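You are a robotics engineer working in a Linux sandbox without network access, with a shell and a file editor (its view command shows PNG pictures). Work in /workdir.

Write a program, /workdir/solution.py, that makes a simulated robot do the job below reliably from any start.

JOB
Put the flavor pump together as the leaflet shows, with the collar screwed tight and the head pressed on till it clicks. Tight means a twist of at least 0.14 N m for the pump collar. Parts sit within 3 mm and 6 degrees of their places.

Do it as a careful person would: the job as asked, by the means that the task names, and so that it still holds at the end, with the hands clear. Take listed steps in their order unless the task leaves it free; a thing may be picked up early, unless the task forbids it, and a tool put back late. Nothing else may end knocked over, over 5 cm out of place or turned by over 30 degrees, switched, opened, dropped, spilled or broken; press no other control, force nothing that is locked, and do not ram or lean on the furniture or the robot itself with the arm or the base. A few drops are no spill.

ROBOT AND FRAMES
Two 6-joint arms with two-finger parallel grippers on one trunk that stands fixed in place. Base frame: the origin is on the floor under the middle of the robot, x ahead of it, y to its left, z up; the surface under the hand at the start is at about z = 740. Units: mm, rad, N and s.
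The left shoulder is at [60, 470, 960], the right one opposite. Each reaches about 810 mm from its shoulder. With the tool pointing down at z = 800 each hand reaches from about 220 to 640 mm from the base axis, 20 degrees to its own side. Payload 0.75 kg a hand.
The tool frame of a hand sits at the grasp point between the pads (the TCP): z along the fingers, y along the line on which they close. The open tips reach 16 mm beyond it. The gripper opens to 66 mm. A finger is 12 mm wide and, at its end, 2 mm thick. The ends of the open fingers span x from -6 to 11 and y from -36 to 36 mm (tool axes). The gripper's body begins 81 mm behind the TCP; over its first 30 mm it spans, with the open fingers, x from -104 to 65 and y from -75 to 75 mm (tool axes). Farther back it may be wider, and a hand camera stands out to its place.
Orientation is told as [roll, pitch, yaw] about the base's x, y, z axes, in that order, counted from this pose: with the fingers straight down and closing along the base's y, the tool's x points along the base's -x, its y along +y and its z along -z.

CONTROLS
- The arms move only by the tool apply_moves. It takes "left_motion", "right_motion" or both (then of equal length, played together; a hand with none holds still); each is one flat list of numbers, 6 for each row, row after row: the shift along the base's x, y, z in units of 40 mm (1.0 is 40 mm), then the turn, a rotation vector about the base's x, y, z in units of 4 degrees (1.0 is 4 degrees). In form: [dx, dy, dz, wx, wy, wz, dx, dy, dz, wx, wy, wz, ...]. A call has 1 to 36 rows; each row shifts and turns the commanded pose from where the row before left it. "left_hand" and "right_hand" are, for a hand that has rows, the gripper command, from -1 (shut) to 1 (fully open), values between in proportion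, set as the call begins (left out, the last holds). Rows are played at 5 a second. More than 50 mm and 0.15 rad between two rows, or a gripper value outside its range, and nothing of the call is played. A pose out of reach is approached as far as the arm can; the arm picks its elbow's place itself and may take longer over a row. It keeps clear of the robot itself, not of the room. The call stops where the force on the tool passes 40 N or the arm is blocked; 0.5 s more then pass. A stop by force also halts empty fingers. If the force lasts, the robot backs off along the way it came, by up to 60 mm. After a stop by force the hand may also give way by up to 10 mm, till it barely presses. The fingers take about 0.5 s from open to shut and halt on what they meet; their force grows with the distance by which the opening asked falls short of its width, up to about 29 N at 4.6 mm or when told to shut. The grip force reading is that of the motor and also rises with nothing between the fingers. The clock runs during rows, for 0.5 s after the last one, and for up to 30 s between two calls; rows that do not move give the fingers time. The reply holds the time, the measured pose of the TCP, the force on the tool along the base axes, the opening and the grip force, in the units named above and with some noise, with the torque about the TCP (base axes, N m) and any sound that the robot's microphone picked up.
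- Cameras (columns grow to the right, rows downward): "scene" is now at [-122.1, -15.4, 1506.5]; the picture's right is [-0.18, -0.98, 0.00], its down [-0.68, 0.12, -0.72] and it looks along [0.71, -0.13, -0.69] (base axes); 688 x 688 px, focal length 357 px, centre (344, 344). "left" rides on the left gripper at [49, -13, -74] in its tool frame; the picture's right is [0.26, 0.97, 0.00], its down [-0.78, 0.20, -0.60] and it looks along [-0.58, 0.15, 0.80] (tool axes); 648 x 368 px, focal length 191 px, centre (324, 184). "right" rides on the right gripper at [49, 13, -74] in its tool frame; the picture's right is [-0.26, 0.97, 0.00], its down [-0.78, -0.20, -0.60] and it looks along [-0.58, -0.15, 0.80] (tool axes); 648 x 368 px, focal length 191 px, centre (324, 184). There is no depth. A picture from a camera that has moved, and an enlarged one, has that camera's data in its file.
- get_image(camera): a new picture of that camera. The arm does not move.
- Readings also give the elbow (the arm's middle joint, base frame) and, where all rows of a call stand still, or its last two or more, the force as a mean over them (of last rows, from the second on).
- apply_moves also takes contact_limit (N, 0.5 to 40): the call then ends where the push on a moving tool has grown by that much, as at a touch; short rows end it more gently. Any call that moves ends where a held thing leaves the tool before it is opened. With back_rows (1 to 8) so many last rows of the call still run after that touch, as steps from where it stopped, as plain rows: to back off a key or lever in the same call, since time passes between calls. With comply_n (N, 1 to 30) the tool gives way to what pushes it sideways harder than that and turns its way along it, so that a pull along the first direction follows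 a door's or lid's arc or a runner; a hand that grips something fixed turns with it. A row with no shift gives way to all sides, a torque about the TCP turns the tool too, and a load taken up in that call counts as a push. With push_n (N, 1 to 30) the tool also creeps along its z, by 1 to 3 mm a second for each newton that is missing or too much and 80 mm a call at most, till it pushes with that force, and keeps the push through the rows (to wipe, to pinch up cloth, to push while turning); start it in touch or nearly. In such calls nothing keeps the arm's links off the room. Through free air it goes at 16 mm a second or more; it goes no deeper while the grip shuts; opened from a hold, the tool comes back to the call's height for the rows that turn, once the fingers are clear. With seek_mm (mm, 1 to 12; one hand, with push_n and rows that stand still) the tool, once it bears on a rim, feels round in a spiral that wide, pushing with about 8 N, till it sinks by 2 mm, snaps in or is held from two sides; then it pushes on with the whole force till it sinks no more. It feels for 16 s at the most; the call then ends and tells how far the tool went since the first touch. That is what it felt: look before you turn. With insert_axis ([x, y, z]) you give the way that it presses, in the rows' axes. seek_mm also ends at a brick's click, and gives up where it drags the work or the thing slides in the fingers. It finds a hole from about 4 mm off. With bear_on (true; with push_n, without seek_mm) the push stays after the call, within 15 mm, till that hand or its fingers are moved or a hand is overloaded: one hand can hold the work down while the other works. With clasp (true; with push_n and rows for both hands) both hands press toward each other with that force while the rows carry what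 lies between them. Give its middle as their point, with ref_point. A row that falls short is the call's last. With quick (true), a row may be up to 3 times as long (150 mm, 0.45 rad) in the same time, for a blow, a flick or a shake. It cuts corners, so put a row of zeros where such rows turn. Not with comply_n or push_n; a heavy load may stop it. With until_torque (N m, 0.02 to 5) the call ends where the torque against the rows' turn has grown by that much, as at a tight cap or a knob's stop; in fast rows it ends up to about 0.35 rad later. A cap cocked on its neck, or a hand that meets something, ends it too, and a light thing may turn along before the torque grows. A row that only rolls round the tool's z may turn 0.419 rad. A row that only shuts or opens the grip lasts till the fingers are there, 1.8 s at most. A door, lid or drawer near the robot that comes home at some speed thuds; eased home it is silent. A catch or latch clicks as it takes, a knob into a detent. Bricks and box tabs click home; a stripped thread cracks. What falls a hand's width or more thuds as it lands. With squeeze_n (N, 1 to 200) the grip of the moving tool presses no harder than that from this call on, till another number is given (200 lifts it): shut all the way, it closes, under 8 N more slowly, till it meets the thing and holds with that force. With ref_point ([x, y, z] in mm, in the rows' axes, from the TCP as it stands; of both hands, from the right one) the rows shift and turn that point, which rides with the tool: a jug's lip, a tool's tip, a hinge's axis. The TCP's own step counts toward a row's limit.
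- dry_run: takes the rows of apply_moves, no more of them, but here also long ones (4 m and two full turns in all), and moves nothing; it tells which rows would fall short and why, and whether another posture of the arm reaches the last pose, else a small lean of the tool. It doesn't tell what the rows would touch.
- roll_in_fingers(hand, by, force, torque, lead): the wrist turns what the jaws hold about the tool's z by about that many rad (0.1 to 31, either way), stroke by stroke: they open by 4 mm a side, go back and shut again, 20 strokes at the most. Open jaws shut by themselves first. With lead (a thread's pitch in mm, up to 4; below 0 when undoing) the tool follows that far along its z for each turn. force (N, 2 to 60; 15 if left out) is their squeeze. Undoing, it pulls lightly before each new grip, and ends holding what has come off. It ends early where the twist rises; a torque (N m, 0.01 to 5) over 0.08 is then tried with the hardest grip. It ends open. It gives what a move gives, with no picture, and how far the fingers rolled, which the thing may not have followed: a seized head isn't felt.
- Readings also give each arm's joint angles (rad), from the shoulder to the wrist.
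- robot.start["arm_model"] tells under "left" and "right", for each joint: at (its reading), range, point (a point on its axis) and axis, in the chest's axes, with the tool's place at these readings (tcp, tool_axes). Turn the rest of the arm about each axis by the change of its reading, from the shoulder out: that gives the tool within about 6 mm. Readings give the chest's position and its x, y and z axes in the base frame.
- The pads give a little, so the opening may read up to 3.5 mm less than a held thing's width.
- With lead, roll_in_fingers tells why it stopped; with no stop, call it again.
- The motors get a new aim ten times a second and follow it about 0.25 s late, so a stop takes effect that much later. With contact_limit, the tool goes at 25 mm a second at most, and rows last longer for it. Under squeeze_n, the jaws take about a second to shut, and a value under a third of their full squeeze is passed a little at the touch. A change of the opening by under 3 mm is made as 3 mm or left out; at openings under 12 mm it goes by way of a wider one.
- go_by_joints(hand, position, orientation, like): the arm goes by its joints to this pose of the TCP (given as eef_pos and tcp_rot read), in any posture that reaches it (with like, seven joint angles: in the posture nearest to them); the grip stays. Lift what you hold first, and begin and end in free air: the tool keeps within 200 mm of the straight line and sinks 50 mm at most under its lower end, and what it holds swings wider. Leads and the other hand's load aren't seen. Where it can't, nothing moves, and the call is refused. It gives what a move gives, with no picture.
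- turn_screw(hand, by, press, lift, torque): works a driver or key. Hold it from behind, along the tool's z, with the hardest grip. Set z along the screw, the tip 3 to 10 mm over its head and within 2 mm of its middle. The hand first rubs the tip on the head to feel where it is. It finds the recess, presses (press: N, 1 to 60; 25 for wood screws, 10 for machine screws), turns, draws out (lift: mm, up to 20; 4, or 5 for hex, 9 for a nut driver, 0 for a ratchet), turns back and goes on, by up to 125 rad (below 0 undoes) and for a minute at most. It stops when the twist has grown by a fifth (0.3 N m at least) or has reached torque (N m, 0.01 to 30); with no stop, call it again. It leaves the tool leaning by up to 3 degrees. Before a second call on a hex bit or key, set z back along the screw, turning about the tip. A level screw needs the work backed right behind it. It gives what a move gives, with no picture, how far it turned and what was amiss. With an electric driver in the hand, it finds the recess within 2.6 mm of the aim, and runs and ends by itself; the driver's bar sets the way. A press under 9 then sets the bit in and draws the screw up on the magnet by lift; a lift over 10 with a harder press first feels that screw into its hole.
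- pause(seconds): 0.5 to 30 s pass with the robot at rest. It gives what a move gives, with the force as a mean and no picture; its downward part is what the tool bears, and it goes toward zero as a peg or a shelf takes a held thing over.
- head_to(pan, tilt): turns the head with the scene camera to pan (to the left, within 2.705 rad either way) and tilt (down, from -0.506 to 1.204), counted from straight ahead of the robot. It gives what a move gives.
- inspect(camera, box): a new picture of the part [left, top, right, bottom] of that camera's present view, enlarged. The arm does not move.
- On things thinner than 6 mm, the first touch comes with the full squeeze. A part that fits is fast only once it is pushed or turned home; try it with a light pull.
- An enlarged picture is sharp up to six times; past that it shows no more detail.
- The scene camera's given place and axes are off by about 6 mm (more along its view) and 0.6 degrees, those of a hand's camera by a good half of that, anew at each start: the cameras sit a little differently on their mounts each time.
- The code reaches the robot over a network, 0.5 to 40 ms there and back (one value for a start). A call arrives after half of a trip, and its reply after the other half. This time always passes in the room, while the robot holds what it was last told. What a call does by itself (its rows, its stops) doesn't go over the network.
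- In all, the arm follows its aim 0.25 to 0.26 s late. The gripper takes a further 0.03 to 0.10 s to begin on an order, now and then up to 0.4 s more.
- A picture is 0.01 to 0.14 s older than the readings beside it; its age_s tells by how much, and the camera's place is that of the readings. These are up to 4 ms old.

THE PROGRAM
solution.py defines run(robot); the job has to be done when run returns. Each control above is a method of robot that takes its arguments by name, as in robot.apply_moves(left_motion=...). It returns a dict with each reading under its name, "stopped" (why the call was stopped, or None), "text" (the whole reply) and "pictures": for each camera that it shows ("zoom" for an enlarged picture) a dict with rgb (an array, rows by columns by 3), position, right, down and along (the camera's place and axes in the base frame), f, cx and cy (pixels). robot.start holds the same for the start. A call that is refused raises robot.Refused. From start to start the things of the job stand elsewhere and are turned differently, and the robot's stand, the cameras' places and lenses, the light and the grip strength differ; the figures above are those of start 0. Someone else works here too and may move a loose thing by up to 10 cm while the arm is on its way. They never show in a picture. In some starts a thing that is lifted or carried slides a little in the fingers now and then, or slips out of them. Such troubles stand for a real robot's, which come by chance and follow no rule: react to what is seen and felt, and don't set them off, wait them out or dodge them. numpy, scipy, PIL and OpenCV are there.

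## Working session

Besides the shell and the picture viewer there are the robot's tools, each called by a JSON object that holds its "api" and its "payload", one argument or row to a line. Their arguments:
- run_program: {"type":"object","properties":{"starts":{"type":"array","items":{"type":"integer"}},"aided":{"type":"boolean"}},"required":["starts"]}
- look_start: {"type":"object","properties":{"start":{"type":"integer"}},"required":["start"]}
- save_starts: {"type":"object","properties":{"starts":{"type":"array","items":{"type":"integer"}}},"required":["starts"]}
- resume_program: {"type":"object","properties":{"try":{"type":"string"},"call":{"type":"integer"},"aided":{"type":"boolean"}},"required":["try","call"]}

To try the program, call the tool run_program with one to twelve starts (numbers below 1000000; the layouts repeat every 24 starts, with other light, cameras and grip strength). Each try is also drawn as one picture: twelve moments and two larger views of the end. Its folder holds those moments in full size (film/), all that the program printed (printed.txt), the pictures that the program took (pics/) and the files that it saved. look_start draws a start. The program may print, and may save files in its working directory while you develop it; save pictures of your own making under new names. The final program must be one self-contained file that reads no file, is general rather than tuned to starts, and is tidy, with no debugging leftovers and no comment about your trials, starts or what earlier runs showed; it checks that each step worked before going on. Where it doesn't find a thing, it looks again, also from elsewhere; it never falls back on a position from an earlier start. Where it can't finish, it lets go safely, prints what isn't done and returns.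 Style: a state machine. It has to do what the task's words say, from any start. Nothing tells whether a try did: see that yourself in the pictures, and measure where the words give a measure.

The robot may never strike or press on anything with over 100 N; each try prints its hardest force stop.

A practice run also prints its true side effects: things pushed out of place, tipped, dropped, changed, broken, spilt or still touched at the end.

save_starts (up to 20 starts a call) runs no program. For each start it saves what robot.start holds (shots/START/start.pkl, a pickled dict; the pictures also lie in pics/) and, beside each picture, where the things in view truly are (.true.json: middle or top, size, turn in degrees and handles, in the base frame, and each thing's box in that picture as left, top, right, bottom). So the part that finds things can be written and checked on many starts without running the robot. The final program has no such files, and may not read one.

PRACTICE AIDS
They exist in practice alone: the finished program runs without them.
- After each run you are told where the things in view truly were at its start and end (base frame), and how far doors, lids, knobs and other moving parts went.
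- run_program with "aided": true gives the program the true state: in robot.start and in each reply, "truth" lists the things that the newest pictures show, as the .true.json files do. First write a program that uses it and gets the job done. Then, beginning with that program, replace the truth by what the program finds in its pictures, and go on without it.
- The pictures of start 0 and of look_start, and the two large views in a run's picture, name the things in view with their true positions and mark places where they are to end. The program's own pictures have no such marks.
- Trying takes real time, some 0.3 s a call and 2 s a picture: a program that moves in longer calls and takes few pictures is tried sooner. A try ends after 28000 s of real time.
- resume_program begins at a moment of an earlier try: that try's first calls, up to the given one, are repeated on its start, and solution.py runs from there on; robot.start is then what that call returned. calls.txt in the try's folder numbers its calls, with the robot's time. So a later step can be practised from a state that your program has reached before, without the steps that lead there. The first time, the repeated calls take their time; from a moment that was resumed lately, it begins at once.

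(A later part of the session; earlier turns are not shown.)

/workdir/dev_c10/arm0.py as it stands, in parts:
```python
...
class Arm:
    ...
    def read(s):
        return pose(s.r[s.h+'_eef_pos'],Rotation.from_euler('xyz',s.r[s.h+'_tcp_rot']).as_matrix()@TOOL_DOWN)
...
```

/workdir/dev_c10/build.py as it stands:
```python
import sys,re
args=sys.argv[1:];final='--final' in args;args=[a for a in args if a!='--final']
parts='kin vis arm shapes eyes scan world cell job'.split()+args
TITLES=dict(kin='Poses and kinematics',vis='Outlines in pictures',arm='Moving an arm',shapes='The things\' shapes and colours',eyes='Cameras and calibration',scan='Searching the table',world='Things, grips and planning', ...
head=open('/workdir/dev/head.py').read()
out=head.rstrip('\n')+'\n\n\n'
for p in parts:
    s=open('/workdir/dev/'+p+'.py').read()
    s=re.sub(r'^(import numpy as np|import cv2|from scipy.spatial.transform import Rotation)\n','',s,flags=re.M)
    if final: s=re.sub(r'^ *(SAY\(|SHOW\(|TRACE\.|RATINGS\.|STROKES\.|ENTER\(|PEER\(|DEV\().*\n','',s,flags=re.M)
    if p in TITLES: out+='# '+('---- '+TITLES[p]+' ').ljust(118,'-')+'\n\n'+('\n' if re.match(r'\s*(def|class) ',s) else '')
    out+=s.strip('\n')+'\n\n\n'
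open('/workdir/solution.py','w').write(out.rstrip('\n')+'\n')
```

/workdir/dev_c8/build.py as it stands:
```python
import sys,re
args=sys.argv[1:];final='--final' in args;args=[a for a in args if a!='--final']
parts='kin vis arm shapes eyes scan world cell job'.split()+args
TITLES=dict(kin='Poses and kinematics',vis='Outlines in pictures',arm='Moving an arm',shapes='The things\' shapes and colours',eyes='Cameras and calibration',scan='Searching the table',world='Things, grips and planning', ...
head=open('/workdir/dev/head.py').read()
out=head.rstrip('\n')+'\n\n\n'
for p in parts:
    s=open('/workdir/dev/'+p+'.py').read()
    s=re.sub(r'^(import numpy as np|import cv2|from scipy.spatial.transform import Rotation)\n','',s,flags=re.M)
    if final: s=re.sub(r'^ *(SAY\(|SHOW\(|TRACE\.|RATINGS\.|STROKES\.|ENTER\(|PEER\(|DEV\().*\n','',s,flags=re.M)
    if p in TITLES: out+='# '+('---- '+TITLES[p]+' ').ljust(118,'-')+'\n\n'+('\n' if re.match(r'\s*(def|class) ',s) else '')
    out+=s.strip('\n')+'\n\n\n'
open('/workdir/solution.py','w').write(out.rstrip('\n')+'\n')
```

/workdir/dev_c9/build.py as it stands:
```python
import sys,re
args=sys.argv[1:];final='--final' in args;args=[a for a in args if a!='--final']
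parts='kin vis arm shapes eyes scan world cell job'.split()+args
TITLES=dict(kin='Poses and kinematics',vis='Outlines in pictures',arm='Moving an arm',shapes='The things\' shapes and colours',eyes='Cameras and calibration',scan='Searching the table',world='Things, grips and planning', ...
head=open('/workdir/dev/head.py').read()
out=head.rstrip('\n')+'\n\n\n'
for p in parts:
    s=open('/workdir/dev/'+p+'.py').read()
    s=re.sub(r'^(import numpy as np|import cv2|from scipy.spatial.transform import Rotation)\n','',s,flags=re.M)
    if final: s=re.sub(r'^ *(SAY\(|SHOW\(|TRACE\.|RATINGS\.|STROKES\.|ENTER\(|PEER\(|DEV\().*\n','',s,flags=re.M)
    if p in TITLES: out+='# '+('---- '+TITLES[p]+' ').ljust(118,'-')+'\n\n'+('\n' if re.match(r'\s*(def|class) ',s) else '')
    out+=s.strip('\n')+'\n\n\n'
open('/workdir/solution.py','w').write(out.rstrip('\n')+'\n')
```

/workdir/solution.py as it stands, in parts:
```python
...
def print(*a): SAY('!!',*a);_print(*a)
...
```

{"api": "resume_program", "payload": {
  "try": "046_start290",
  "call": 1098,
  "aided": true
}}

```text
start 290: the program ran to its end; ended at 1850 s after 115 calls; force stops 0; side effects: none; picture: runs/047_start290/film.png
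truly, at the start (base frame, mm): pump stand middle [526.0, -78.0, 755.0], turned -77.0 degrees; square pump jar middle [647.0, 117.0, 792.0], turned -85.0 degrees; pump barrel middle [608.0, -201.0, 801.0], turned -93.0 degrees; valve ball middle [600.0, -341.0, 776.0], turned -93.0 degrees; return spring middle [605.0, -251.0, 781.0], turned -93.0 degrees; pump plunger middle [602.0, -296.0, 800.0], turned -93.0 degrees; dose ring middle [366.0, -107.0, 747.0], turned -75.0 degrees; dosing cup middle [393.0, 69.0, 766.0], turned -63.0 degrees; pump collar middle [471.0, 122.0, 757.0], turned -104.0 degrees; pump head middle [481.0, -354.0, 754.0], turned -4.0 degrees; drying block middle [604.0, -271.0, 757.0], turned -93.0 degrees
truly, at the end (base frame, mm): pump stand middle [526.0, -77.0, 755.0], turned -79.0 degrees; square pump jar middle [567.0, -69.0, 800.0], turned -80.0 degrees; pump barrel middle [567.0, -69.0, 814.0], turned -77.0 degrees; pump plunger middle [566.0, -69.0, 886.0], turned -31.0 degrees; dose ring middle [567.0, -69.0, 880.0], turned -3.0 degrees; dosing cup middle [492.0, -84.0, 786.0], turned -113.0 degrees; pump collar middle [567.0, -69.0, 856.0], turned -92.0 degrees; pump head middle [533.0, -76.0, 921.0], turned -79.0 degrees; hub cap middle [468.0, 445.0, 748.0], turned -90.0 degrees; wing nut middle [463.0, 515.0, 750.0], turned -20.0 degrees; crank grip middle [543.0, 460.0, 760.0], turned -90.0 degrees; wing nut middle [463.0, 590.0, 750.0], turned -70.0 degrees; churn crank middle [545.0, 562.0, 754.0], turned -85.0 degrees; drying block middle [603.0, -272.0, 757.0], turned -93.0 degrees; churn bridge middle [628.0, 515.0, 746.0], turned -93.0 degrees; churn tub middle [513.0, 750.0, 828.0], turned -90.0 degrees
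Setback: the right arm was stopped
The pump is put together.
```

```bash
cd /workdir; cp cand_044.py solution.py; cut -c1-200 runs/047_start290/say.txt
```

```text
INSERT head call 1098 t 1677 cpu 1 MB 215
    88 head [0.72 0.67 0.76 0.79] [ -0.8  -0.   -4.3  -0.1 -31.3   2.2] [ 0.1 -1.2  0.3 -0.1  0.   0. ]
!! Setback: the right arm was stopped
RECOVER head call 1105 t 1694 cpu 4 MB 218
SURVEY head call 1108 t 1701 cpu 4 MB 218
INSERT head call 1113 t 1711 cpu 5 MB 225
SET_DOWN head call 1113 t 1711 cpu 5 MB 225
    89 head [0.7] [ 0.1 -0.  -0.2  0.1 -0.3  0.2]
SURVEY head call 1126 t 1730 cpu 6 MB 225
PICK head call 1130 t 1734 cpu 7 MB 245
  plan head right 5.73 40.0 24 
    90 head [0.75] [0.3 0.2 0.9 0.1 0.1 0.4]
    91 head [0.75 0.7 ] [ 0.   0.   0.2  0.1  0.2 -0. ]
  gripped [-0.64 -0.87 -1.54] 31.7
INSERT head call 1162 t 1777 cpu 8 MB 245
    93 head [0.75 0.62 0.9  0.75] [-1.   0.1  1.1  0.1  0.5  0.6] [-0.3  0.1 -0.2 -0.1 -0.   0. ]
    95 head [0.71 0.62 0.86 0.73] [-0.5 -0.   0.3  0.  -0.1 -0.1] [ 0.1 -0.3 -0.1 -0.1  0.2  0. ]
  sunk 5.12 [-0.96 -0.31] 5.74 31.7
PRESS head call 1191 t 1816 cpu 12 MB 245
   heard: snap call 1201
  pressed True [-0.45 -1.   15.49] 16.45
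CHECK head call 1204 t 1831 cpu 12 MB 245
    97 head [0.74 0.67 0.72 0.64] [ 0.3 -2.2 -1.7  2.7  0.3  0.3] [ 0.1  0.3 -0.5 -0.   0.   0. ]
  seated [-0.17 -1.94  0.27] [2.69 0.26 0.28]
   truth head [533.0, -76.0, 921.0] [905.0, 938.0] -79.0 3 @ 1211
FINISH  call 1211 t 1839 cpu 12 MB 245
!! The pump is put together.
```

```bash
cd /workdir/runs; for f in 0{28,32,36,40,45,46}*/say.txt; do grep -A2 "^  seated" $f | grep "truth head" | tail -1 | awk '{print $(NF-2)}'; done | sort -n | uniq -c | tr '\n' ';'; echo; grep -h screwed 0{45,46}*/say.txt | sed 's/  screwed //' | cut -c1-60; cd ../dev; python3 build.py --final; cd ..; python3 -m py_compile solution.py; awk 'length>120' solution.py | wc -l; grep -n "SAY\|SHOW\|TRACE\|RATINGS\|STROKES\|ENTER\|DEV\|truth\|open(\|pickle" solution.py | head; sed -n 1,22p solution.py; grep -n "#" solution.py | cut -c1-110; (cd dev; python3 mock.py 0 1 2 3 4 5 6 7 8 9 10 11 12 13 | grep -c '<')
```

```text
     10 0;     28 1;     11 2;      3 3;      1 5;
722.22 15 [0.1  0.17 0.25 0.3  0.28 0.7 ]
730.91 13 [0.09 0.16 0.23 0.29 0.28 0.54]
722.22 15 [0.11 0.19 0.25 0.28 0.26 0.36]
733.33 15 [0.19 0.22 0.29 0.23 0.12 0.41]
736.36 13 [0.02 0.16 0.24 0.26 0.3  0.64]
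714.55 12 [0.   0.   0.09 0.17 0.22 0.31]
714.55 12 [0.07 0.13 0.16 0.25 0.28 0.58]
725.71 19 [-0.02  0.08  0.13  0.27  0.3   0.41]
736.36 13 [0.13 0.17 0.24 0.25 0.26 0.74]
731.43 19 [0.07 0.18 0.22 0.3  0.31 0.69]
738.89 15 [0.16 0.16 0.23 0.24 0.27 0.54]
720.0 12 [0.05 0.08 0.15 0.16 0.16 0.34]
725.45 13 [0.05 0.09 0.17 0.26 0.29 0.35]
727.78 15 [0.16 0.21 0.2  0.26 0.28 0.72]
720.0 12 [0.06 0.13 0.23 0.29 0.31 0.82]
727.78 15 [0.12 0.16 0.2  0.24 0.22 0.72]
744.44 15 [0.12 0.12 0.17 0.24 0.31 0.6 ]
733.33 15 [0.06 0.12 0.18 0.19 0.22 0.58]
733.33 15 [0.14 0.19 0.16 0.19 0.25 0.43]
727.78 15 [0.15 0.17 0.24 0.24 0.22 0.5 ]
0
"""Puts the flavor pump together.

The state machine Job, at the end of this file, first calibrates arms and cameras on the stand. For each step of the
leaflet it then finds the part, picks it, brings it over its place under the eyes of both hands, lowers it by feel and
checks that it sits. The collar is screwed till it resists and the head is pressed till it clicks. A part that was
moved or has fallen is sought again and, where one grip won't do, raked nearer or put down and taken anew. Things are
found by fitting their outlines to the pictures. Lengths are in mm and angles in rad; a pose is a 4 x 4 matrix.
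"""
from contextlib import suppress
from enum import Enum, auto
from itertools import product, zip_longest
from operator import itemgetter

import cv2
import numpy as np
from scipy.optimize import least_squares
from scipy.spatial.transform import Rotation


# ---- Poses and kinematics --------------------------------------------------------------------------------------------

UP = np.array([0.0, 0.0, 1.0])
20:# ---- Poses and kinematics -------------------------------------------------------------------------------
138:# ---- Outlines in pictures ------------------------------------------------------------------------------
451:# ---- Moving an arm -------------------------------------------------------------------------------------
686:# ---- The things' shapes and colours --------------------------------------------------------------------
714:# Colours against the table's, as mean and spread of log brightness, red less green and green less blue.
724:# ---- Cameras and calibration ---------------------------------------------------------------------------
846:# ---- Searching the table -------------------------------------------------------------------------------
994:# ---- Things, grips and planning ------------------------------------------------------------------------
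1371:# ---- The robot at its table ---------------------------------------------------------------------------
1434:    # Moving about
1522:    # Looking
1746:    # Handling
1832:# ---- The job ------------------------------------------------------------------------------------------
0
```

```bash
cd /workdir; cp solution.py cand_048.py; cp -r dev dev_c11; wc solution.py; python3 -c "import ast,sys; ast.parse(open('solution.py').read()); print('ok')"; grep -n -i "truth\|open(\|imwrite\|xdev\|pickle" solution.py | head; ls
```

```text
  2201  13421 109964 solution.py
ok
__pycache__
cand_044.py
cand_048.py
dev
dev_c10
dev_c11
dev_c4
dev_c5
dev_c6
dev_c7
dev_c8
dev_c9
dev_old
final_037.py
pics
runs
shots
solution.py
start0
```

{"api": "run_program", "payload": {
  "starts": [14,15,16,17,18,19,20,21,22,23],
  "aided": false
}}

```text
start 14: the program ran to its end; ended at 1393 s after 948 calls; force stops 0; side effects: none; picture: runs/048_start14/film.png
truly, at the start (base frame, mm): pump stand middle [502.0, -38.0, 755.0], turned -106.0 degrees; square pump jar middle [649.0, 126.0, 792.0], turned -103.0 degrees; pump barrel middle [562.0, -247.0, 801.0], turned -74.0 degrees; return spring middle [576.0, -295.0, 781.0], turned -74.0 degrees; pump plunger middle [588.0, -338.0, 800.0], turned -74.0 degrees; dose ring middle [531.0, -146.0, 747.0], turned -71.0 degrees; dosing cup middle [357.0, 106.0, 766.0], turned -88.0 degrees; pump collar middle [438.0, 250.0, 757.0], turned -65.0 degrees; pump head middle [416.0, -203.0, 754.0], turned -17.0 degrees; drying block middle [581.0, -314.0, 757.0], turned -74.0 degrees
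truly, at the end (base frame, mm): pump stand middle [502.0, -38.0, 755.0], turned -107.0 degrees; square pump jar middle [542.0, -50.0, 800.0], turned -108.0 degrees; pump barrel middle [542.0, -50.0, 814.0], turned -98.0 degrees; pump plunger middle [541.0, -50.0, 886.0], turned -80.0 degrees; dose ring middle [541.0, -50.0, 880.0], turned -87.0 degrees; dosing cup middle [469.0, -28.0, 786.0], turned -135.0 degrees; pump collar middle [542.0, -50.0, 856.0], turned -174.0 degrees; pump head middle [508.0, -40.0, 921.0], turned -107.0 degrees; hub cap middle [468.0, 445.0, 748.0], turned -90.0 degrees; wing nut middle [463.0, 515.0, 750.0], turned -20.0 degrees; crank grip middle [543.0, 460.0, 760.0], turned -90.0 degrees; drying block middle [580.0, -314.0, 757.0], turned -74.0 degrees; wing nut middle [463.0, 590.0, 750.0], turned -70.0 degrees; churn crank middle [545.0, 562.0, 754.0], turned -85.0 degrees; churn bridge middle [628.0, 515.0, 746.0], turned -93.0 degrees
The pump is put together.

start 15: the program ran to its end; ended at 1350 s after 950 calls; force stops 0; side effects: none; picture: runs/048_start15/film.png
truly, at the start (base frame, mm): pump stand middle [469.0, -55.0, 755.0], turned -119.0 degrees; square pump jar middle [608.0, 92.0, 792.0], turned -75.0 degrees; pump barrel middle [599.0, -232.0, 801.0], turned -71.0 degrees; return spring middle [616.0, -279.0, 781.0], turned -71.0 degrees; pump plunger middle [631.0, -322.0, 800.0], turned -71.0 degrees; dose ring middle [436.0, -193.0, 747.0], turned -106.0 degrees; dosing cup middle [423.0, 170.0, 766.0], turned -68.0 degrees; pump collar middle [530.0, 105.0, 757.0], turned -89.0 degrees; pump head middle [406.0, -326.0, 754.0], turned -43.0 degrees; drying block middle [622.0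, -298.0, 757.0], turned -71.0 degrees
truly, at the end (base frame, mm): pump stand middle [469.0, -55.0, 755.0], turned -119.0 degrees; square pump jar middle [507.0, -76.0, 800.0], turned -120.0 degrees; pump barrel middle [507.0, -75.0, 814.0], turned -61.0 degrees; return spring middle [508.0, -75.0, 830.0], turned -31.0 degrees; pump plunger middle [506.0, -75.0, 886.0], turned -62.0 degrees; dose ring middle [506.0, -75.0, 880.0], turned -155.0 degrees; dosing cup middle [439.0, -38.0, 786.0], turned -127.0 degrees; pump collar middle [507.0, -76.0, 856.0], turned -39.0 degrees; pump head middle [475.0, -58.0, 921.0], turned -119.0 degrees; hub cap middle [468.0, 445.0, 748.0], turned -90.0 degrees; wing nut middle [463.0, 515.0, 750.0], turned -20.0 degrees; crank grip middle [543.0, 460.0, 760.0], turned -90.0 degrees; wing nut middle [463.0, 590.0, 750.0], turned -70.0 degrees; churn crank middle [545.0, 562.0, 754.0], turned -85.0 degrees; drying block middle [621.0, -300.0, 757.0], turned -70.0 degrees; churn bridge middle [628.0, 515.0, 746.0], turned -93.0 degrees
The pump is put together.

start 16: the program ran to its end; ended at 1448 s after 1000 calls; force stops 0; side effects: none; picture: runs/048_start16/film.png
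truly, at the start (base frame, mm): pump stand middle [493.0, -73.0, 755.0], turned -88.0 degrees; square pump jar middle [511.0, 50.0, 792.0], turned -91.0 degrees; pump barrel middle [585.0, -203.0, 801.0], turned -100.0 degrees; return spring middle [577.0, -253.0, 781.0], turned -100.0 degrees; pump plunger middle [569.0, -297.0, 800.0], turned -100.0 degrees; dose ring middle [498.0, -183.0, 747.0], turned -109.0 degrees; dosing cup middle [480.0, 143.0, 766.0], turned -67.0 degrees; pump collar middle [559.0, 200.0, 757.0], turned -65.0 degrees; pump head middle [355.0, -294.0, 754.0], turned -44.0 degrees; drying block middle [573.0, -272.0, 757.0], turned -100.0 degrees
truly, at the end (base frame, mm): pump stand middle [492.0, -75.0, 755.0], turned -92.0 degrees; square pump jar middle [534.0, -76.0, 800.0], turned -93.0 degrees; pump barrel middle [534.0, -76.0, 814.0], turned -70.0 degrees; return spring middle [534.0, -76.0, 830.0], turned -46.0 degrees; pump plunger middle [533.0, -76.0, 886.0], turned -104.0 degrees; dose ring middle [534.0, -76.0, 880.0], turned -141.0 degrees; dosing cup middle [457.0, -74.0, 786.0], turned -126.0 degrees; pump collar middle [534.0, -76.0, 856.0], turned -148.0 degrees; pump head middle [500.0, -75.0, 922.0], turned -92.0 degrees; hub cap middle [468.0, 445.0, 748.0], turned -90.0 degrees; wing nut middle [463.0, 515.0, 750.0], turned -20.0 degrees; crank grip middle [543.0, 460.0, 760.0], turned -90.0 degrees; wing nut middle [463.0, 590.0, 750.0], turned -70.0 degrees; drying block middle [573.0, -272.0, 757.0], turned -98.0 degrees; churn crank middle [545.0, 562.0, 754.0], turned -85.0 degrees; churn bridge middle [628.0, 515.0, 746.0], turned -93.0 degrees
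The pump is put together.

start 17: the program ran to its end; ended at 1550 s after 1047 calls; force stops 0; side effects: none; picture: runs/048_start17/film.png
truly, at the start (base frame, mm): pump stand middle [549.0, -56.0, 755.0], turned -74.0 degrees; square pump jar middle [618.0, 139.0, 792.0], turned -86.0 degrees; pump barrel middle [605.0, -244.0, 801.0], turned -98.0 degrees; return spring middle [597.0, -294.0, 781.0], turned -98.0 degrees; pump plunger middle [591.0, -338.0, 800.0], turned -98.0 degrees; dose ring middle [381.0, -149.0, 747.0], turned -64.0 degrees; dosing cup middle [411.0, 168.0, 766.0], turned -128.0 degrees; pump collar middle [518.0, 149.0, 757.0], turned -87.0 degrees; pump head middle [495.0, -281.0, 754.0], turned 23.0 degrees; drying block middle [594.0, -313.0, 757.0], turned -98.0 degrees
truly, at the end (base frame, mm): pump stand middle [549.0, -55.0, 755.0], turned -75.0 degrees; square pump jar middle [590.0, -44.0, 800.0], turned -75.0 degrees; pump barrel middle [590.0, -43.0, 814.0], turned -139.0 degrees; valve ball middle [590.0, -43.0, 803.0], turned -81.0 degrees; return spring middle [590.0, -43.0, 830.0], turned -26.0 degrees; pump plunger middle [588.0, -44.0, 886.0], turned -130.0 degrees; dose ring middle [589.0, -44.0, 880.0], turned -150.0 degrees; dosing cup middle [516.0, -65.0, 786.0], turned -51.0 degrees; pump collar middle [590.0, -44.0, 856.0], turned -122.0 degrees; pump head middle [555.0, -54.0, 921.0], turned -73.0 degrees; hub cap middle [468.0, 445.0, 748.0], turned -90.0 degrees; wing nut middle [463.0, 515.0, 750.0], turned -20.0 degrees; crank grip middle [543.0, 460.0, 760.0], turned -90.0 degrees; wing nut middle [463.0, 590.0, 750.0], turned -70.0 degrees; drying block middle [594.0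, -313.0, 757.0], turned -98.0 degrees; churn crank middle [545.0, 562.0, 754.0], turned -85.0 degrees
The pump is put together.

start 18: the program ran to its end; ended at 1650 s after 1078 calls; force stops 0; side effects: none; picture: runs/048_start18/film.png
truly, at the start (base frame, mm): pump stand middle [546.0, -65.0, 755.0], turned -69.0 degrees; square pump jar middle [620.0, 86.0, 792.0], turned -60.0 degrees; pump barrel middle [605.0, -222.0, 801.0], turned -73.0 degrees; return spring middle [619.0, -270.0, 781.0], turned -73.0 degrees; pump plunger middle [632.0, -313.0, 800.0], turned -73.0 degrees; dose ring middle [524.0, -230.0, 747.0], turned -125.0 degrees; dosing cup middle [476.0, 111.0, 766.0], turned -124.0 degrees; pump collar middle [518.0, 194.0, 757.0], turned -112.0 degrees; pump head middle [529.0, -329.0, 754.0], turned 4.0 degrees; drying block middle [624.0, -289.0, 757.0], turned -73.0 degrees
truly, at the end (base frame, mm): pump stand middle [546.0, -65.0, 755.0], turned -69.0 degrees; square pump jar middle [585.0, -50.0, 800.0], turned 19.0 degrees; pump barrel middle [585.0, -51.0, 814.0], turned -111.0 degrees; pump plunger middle [584.0, -51.0, 886.0], turned -87.0 degrees; dose ring middle [584.0, -51.0, 880.0], turned 145.0 degrees; dosing cup middle [513.0, -78.0, 786.0], turned -44.0 degrees; pump collar middle [585.0, -50.0, 856.0], turned 158.0 degrees; pump head middle [551.0, -64.0, 921.0], turned -69.0 degrees; hub cap middle [468.0, 445.0, 748.0], turned -90.0 degrees; wing nut middle [463.0, 515.0, 750.0], turned -20.0 degrees; crank grip middle [543.0, 460.0, 760.0], turned -90.0 degrees; wing nut middle [463.0, 590.0, 750.0], turned -70.0 degrees; churn crank middle [545.0, 562.0, 754.0], turned -85.0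 degrees; drying block middle [625.0, -290.0, 757.0], turned -74.0 degrees; churn bridge middle [628.0, 515.0, 746.0], turned -93.0 degrees; churn tub middle [513.0, 750.0, 828.0], turned -90.0 degrees
Setback: the dose ring isn't where it was
The pump is put together.

start 19: the program ran to its end; ended at 1413 s after 957 calls; force stops 0; side effects: none; picture: runs/048_start19/film.png
truly, at the start (base frame, mm): pump stand middle [479.0, -58.0, 755.0], turned -95.0 degrees; square pump jar middle [558.0, 72.0, 792.0], turned -90.0 degrees; pump barrel middle [606.0, -226.0, 801.0], turned -89.0 degrees; return spring middle [608.0, -276.0, 781.0], turned -89.0 degrees; pump plunger middle [609.0, -321.0, 800.0], turned -89.0 degrees; dose ring middle [509.0, -208.0, 747.0], turned -122.0 degrees; dosing cup middle [601.0, 146.0, 766.0], turned -93.0 degrees; pump collar middle [466.0, 214.0, 757.0], turned -97.0 degrees; pump head middle [395.0, -270.0, 754.0], turned -32.0 degrees; drying block middle [608.0, -296.0, 757.0], turned -89.0 degrees
truly, at the end (base frame, mm): pump stand middle [479.0, -58.0, 755.0], turned -95.0 degrees; square pump jar middle [521.0, -62.0, 800.0], turned -96.0 degrees; pump barrel middle [520.0, -62.0, 814.0], turned -56.0 degrees; return spring middle [520.0, -61.0, 830.0], turned -24.0 degrees; pump plunger middle [520.0, -62.0, 886.0], turned -86.0 degrees; dose ring middle [521.0, -61.0, 880.0], turned -158.0 degrees; dosing cup middle [444.0, -55.0, 786.0], turned -117.0 degrees; pump collar middle [521.0, -62.0, 856.0], turned 147.0 degrees; pump head middle [487.0, -58.0, 923.0], turned -95.0 degrees; hub cap middle [468.0, 445.0, 748.0], turned -90.0 degrees; wing nut middle [463.0, 515.0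, 750.0], turned -20.0 degrees; crank grip middle [543.0, 460.0, 760.0], turned -90.0 degrees; wing nut middle [463.0, 590.0, 750.0], turned -70.0 degrees; drying block middle [607.0, -296.0, 757.0], turned -89.0 degrees; churn crank middle [545.0, 562.0, 754.0], turned -85.0 degrees; churn bridge middle [628.0, 515.0, 746.0], turned -93.0 degrees
The pump is put together.

start 20: the program ran to its end; ended at 1718 s after 1150 calls; force stops 0; side effects: none; picture: runs/048_start20/film.png
truly, at the start (base frame, mm): pump stand middle [544.0, -81.0, 755.0], turned -89.0 degrees; square pump jar middle [617.0, 70.0, 792.0], turned -118.0 degrees; pump barrel middle [593.0, -185.0, 801.0], turned -102.0 degrees; return spring middle [582.0, -234.0, 781.0], turned -102.0 degrees; pump plunger middle [573.0, -278.0, 800.0], turned -102.0 degrees; dose ring middle [384.0, -101.0, 747.0], turned -97.0 degrees; dosing cup middle [408.0, 10.0, 766.0], turned -113.0 degrees; pump collar middle [547.0, 188.0, 757.0], turned -60.0 degrees; pump head middle [460.0, -350.0, 754.0], turned -22.0 degrees; drying block middle [578.0, -254.0, 757.0], turned -102.0 degrees
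truly, at the end (base frame, mm): pump stand middle [544.0, -81.0, 755.0], turned -89.0 degrees; square pump jar middle [586.0, -81.0, 800.0], turned 179.0 degrees; pump barrel middle [586.0, -81.0, 814.0], turned -101.0 degrees; return spring middle [586.0, -81.0, 830.0], turned -41.0 degrees; pump plunger middle [586.0, -80.0, 886.0], turned -126.0 degrees; dose ring middle [586.0, -80.0, 880.0], turned -27.0 degrees; dosing cup middle [509.0, -82.0, 786.0], turned -120.0 degrees; pump collar middle [586.0, -81.0, 856.0], turned -80.0 degrees; pump head middle [553.0, -81.0, 922.0], turned -89.0 degrees; hub cap middle [468.0, 445.0, 748.0], turned -90.0 degrees; wing nut middle [463.0, 515.0, 750.0], turned -20.0 degrees; crank grip middle [543.0, 460.0, 760.0], turned -90.0 degrees; wing nut middle [463.0, 590.0, 750.0], turned -70.0 degrees; churn crank middle [545.0, 562.0, 754.0], turned -85.0 degrees; drying block middle [577.0, -254.0, 757.0], turned -102.0 degrees; churn bridge middle [628.0, 515.0, 746.0], turned -93.0 degrees
Setback: the head isn't where it should be
Setback: the head isn't where it should be
Setback: the head isn't where it should be
The pump is put together.

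start 21: the program ran to its end; ended at 1602 s after 1012 calls; force stops 0; side effects: none; picture: runs/048_start21/film.png
truly, at the start (base frame, mm): pump stand middle [539.0, -81.0, 755.0], turned -82.0 degrees; square pump jar middle [534.0, 62.0, 792.0], turned -57.0 degrees; pump barrel middle [588.0, -194.0, 801.0], turned -100.0 degrees; valve ball middle [563.0, -332.0, 776.0], turned -100.0 degrees; return spring middle [579.0, -243.0, 781.0], turned -100.0 degrees; pump plunger middle [571.0, -287.0, 800.0], turned -100.0 degrees; dose ring middle [422.0, -184.0, 747.0], turned -126.0 degrees; dosing cup middle [383.0, 133.0, 766.0], turned -110.0 degrees; pump collar middle [500.0, 152.0, 757.0], turned -111.0 degrees; pump head middle [412.0, -319.0, 754.0], turned -31.0 degrees; drying block middle [575.0, -263.0, 757.0], turned -100.0 degrees
truly, at the end (base frame, mm): pump stand middle [539.0, -81.0, 755.0], turned -82.0 degrees; square pump jar middle [580.0, -75.0, 800.0], turned -83.0 degrees; pump barrel middle [580.0, -75.0, 814.0], turned -86.0 degrees; return spring middle [580.0, -74.0, 830.0], turned -36.0 degrees; pump plunger middle [579.0, -75.0, 886.0], turned -37.0 degrees; dose ring middle [580.0, -74.0, 880.0], turned -48.0 degrees; dosing cup middle [505.0, -86.0, 786.0], turned -167.0 degrees; pump collar middle [580.0, -75.0, 856.0], turned -127.0 degrees; pump head middle [546.0, -80.0, 922.0], turned -81.0 degrees; hub cap middle [468.0, 445.0, 748.0], turned -90.0 degrees; wing nut middle [463.0, 515.0, 750.0], turned -20.0 degrees; crank grip middle [543.0, 460.0, 760.0], turned -90.0 degrees; wing nut middle [463.0, 590.0, 750.0], turned -70.0 degrees; drying block middle [576.0, -263.0, 757.0],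 turned -101.0 degrees; churn crank middle [545.0, 562.0, 754.0], turned -85.0 degrees; churn bridge middle [628.0, 515.0, 746.0], turned -93.0 degrees
Setback: the collar isn't where it was
Setback: the right arm was stopped
The pump is put together.

start 22: the program ran to its end; ended at 2113 s after 1290 calls; force stops 0; side effects: none; picture: runs/048_start22/film.png
truly, at the start (base frame, mm): pump stand middle [533.0, -89.0, 755.0], turned -86.0 degrees; square pump jar middle [597.0, 105.0, 792.0], turned -66.0 degrees; pump barrel middle [608.0, -236.0, 801.0], turned -107.0 degrees; valve ball middle [567.0, -369.0, 776.0], turned -107.0 degrees; return spring middle [594.0, -283.0, 781.0], turned -107.0 degrees; pump plunger middle [580.0, -326.0, 800.0], turned -107.0 degrees; dose ring middle [403.0, -145.0, 747.0], turned -91.0 degrees; dosing cup middle [502.0, 135.0, 766.0], turned -101.0 degrees; pump collar middle [589.0, 239.0, 757.0], turned -113.0 degrees; pump head middle [441.0, -303.0, 754.0], turned -38.0 degrees; drying block middle [588.0, -302.0, 757.0], turned -107.0 degrees
truly, at the end (base frame, mm): pump stand middle [533.0, -89.0, 755.0], turned -86.0 degrees; square pump jar middle [575.0, -87.0, 800.0], turned -88.0 degrees; pump barrel middle [576.0, -87.0, 814.0], turned -77.0 degrees; pump plunger middle [575.0, -87.0, 886.0], turned -124.0 degrees; dose ring middle [575.0, -86.0, 881.0], turned -28.0 degrees; dosing cup middle [499.0, -92.0, 786.0], turned -172.0 degrees; pump collar middle [575.0, -87.0, 856.0], turned 158.0 degrees; pump head middle [541.0, -89.0, 923.0], turned -85.0 degrees; hub cap middle [468.0, 445.0, 748.0], turned -90.0 degrees; wing nut middle [463.0, 515.0, 750.0], turned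 -20.0 degrees; crank grip middle [543.0, 460.0, 760.0], turned -90.0 degrees; wing nut middle [463.0, 590.0, 750.0], turned -70.0 degrees; drying block middle [587.0, -303.0, 757.0], turned -107.0 degrees; churn crank middle [545.0, 562.0, 754.0], turned -85.0 degrees; churn bridge middle [628.0, 515.0, 746.0], turned -93.0 degrees
Setback: the head isn't where it should be
Setback: the head isn't where it should be
Setback: the head isn't where it should be
Setback: the right arm was stopped
The pump is put together.

start 23: the program ran to its end; ended at 1546 s after 1014 calls; force stops 0; side effects: none; picture: runs/048_start23/film.png
truly, at the start (base frame, mm): pump stand middle [547.0, -23.0, 755.0], turned -115.0 degrees; square pump jar middle [553.0, 130.0, 792.0], turned -92.0 degrees; pump barrel middle [577.0, -159.0, 801.0], turned -85.0 degrees; return spring middle [582.0, -208.0, 781.0], turned -85.0 degrees; pump plunger middle [586.0, -253.0, 800.0], turned -85.0 degrees; dose ring middle [390.0, -66.0, 747.0], turned -98.0 degrees; dosing cup middle [468.0, 122.0, 766.0], turned -108.0 degrees; pump collar middle [527.0, 200.0, 757.0], turned -81.0 degrees; pump head middle [393.0, -203.0, 754.0], turned -9.0 degrees; drying block middle [583.0, -228.0, 757.0], turned -85.0 degrees
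truly, at the end (base frame, mm): pump stand middle [547.0, -23.0, 755.0], turned -116.0 degrees; square pump jar middle [585.0, -42.0, 800.0], turned -27.0 degrees; pump barrel middle [585.0, -41.0, 814.0], turned -55.0 degrees; return spring middle [585.0, -41.0, 830.0], turned -24.0 degrees; pump plunger middle [585.0, -41.0, 886.0], turned -17.0 degrees; dose ring middle [585.0, -41.0, 880.0], turned -30.0 degrees; dosing cup middle [516.0, -8.0, 786.0], turned -153.0 degrees; pump collar middle [586.0, -42.0, 856.0], turned -65.0 degrees; pump head middle [555.0, -27.0, 923.0], turned -115.0 degrees; hub cap middle [468.0, 445.0, 748.0], turned -90.0 degrees; wing nut middle [463.0, 515.0, 750.0], turned -20.0 degrees; crank grip middle [543.0, 460.0, 760.0], turned -90.0 degrees; wing nut middle [463.0, 590.0, 750.0], turned -70.0 degrees; churn crank middle [545.0, 562.0, 754.0], turned -85.0 degrees; drying block middle [582.0, -229.0, 757.0], turned -85.0 degrees; churn bridge middle [628.0, 515.0, 746.0], turned -93.0 degrees
The pump is put together.
```

```bash
cd /workdir; ls runs/048_start14 runs/048_start14/film; for s in 14 20 21 22; do echo "== $s"; cat runs/048_start$s/printed.txt | cut -c1-300 | head -20; done; for s in 14 15 16 17 18 19 20 21 22 23; do echo -n "$s: "; grep -c -i "snap" runs/048_start$s/calls.txt; done; tail -5 runs/048_start14/calls.txt | cut -c1-300
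```

```text
runs/048_start14:
calls.txt
film
film.png
pics
printed.txt
solution.py

runs/048_start14/film:
00_0s.png
01_63s.png
02_113s.png
03_159s.png
04_223s.png
05_309s.png
06_484s.png
07_672s.png
08_883s.png
09_1030s.png
10_1208s.png
11_1393s.png
== 14
The pump is put together.
== 20
Setback: the head isn't where it should be
Setback: the head isn't where it should be
Setback: the head isn't where it should be
The pump is put together.
== 21
Setback: the collar isn't where it was
Setback: the right arm was stopped
The pump is put together.
== 22
Setback: the head isn't where it should be
Setback: the head isn't where it should be
Setback: the head isn't where it should be
Setback: the right arm was stopped
The pump is put together.
14: 0
15: 0
16: 0
17: 0
18: 0
19: 0
20: 0
21: 0
22: 0
23: 0
944 1383.1 s apply_moves
945 1383.1 s inspect
946 1383.1 s inspect
947 1388.5 s apply_moves
948 1393.5 s apply_moves
```

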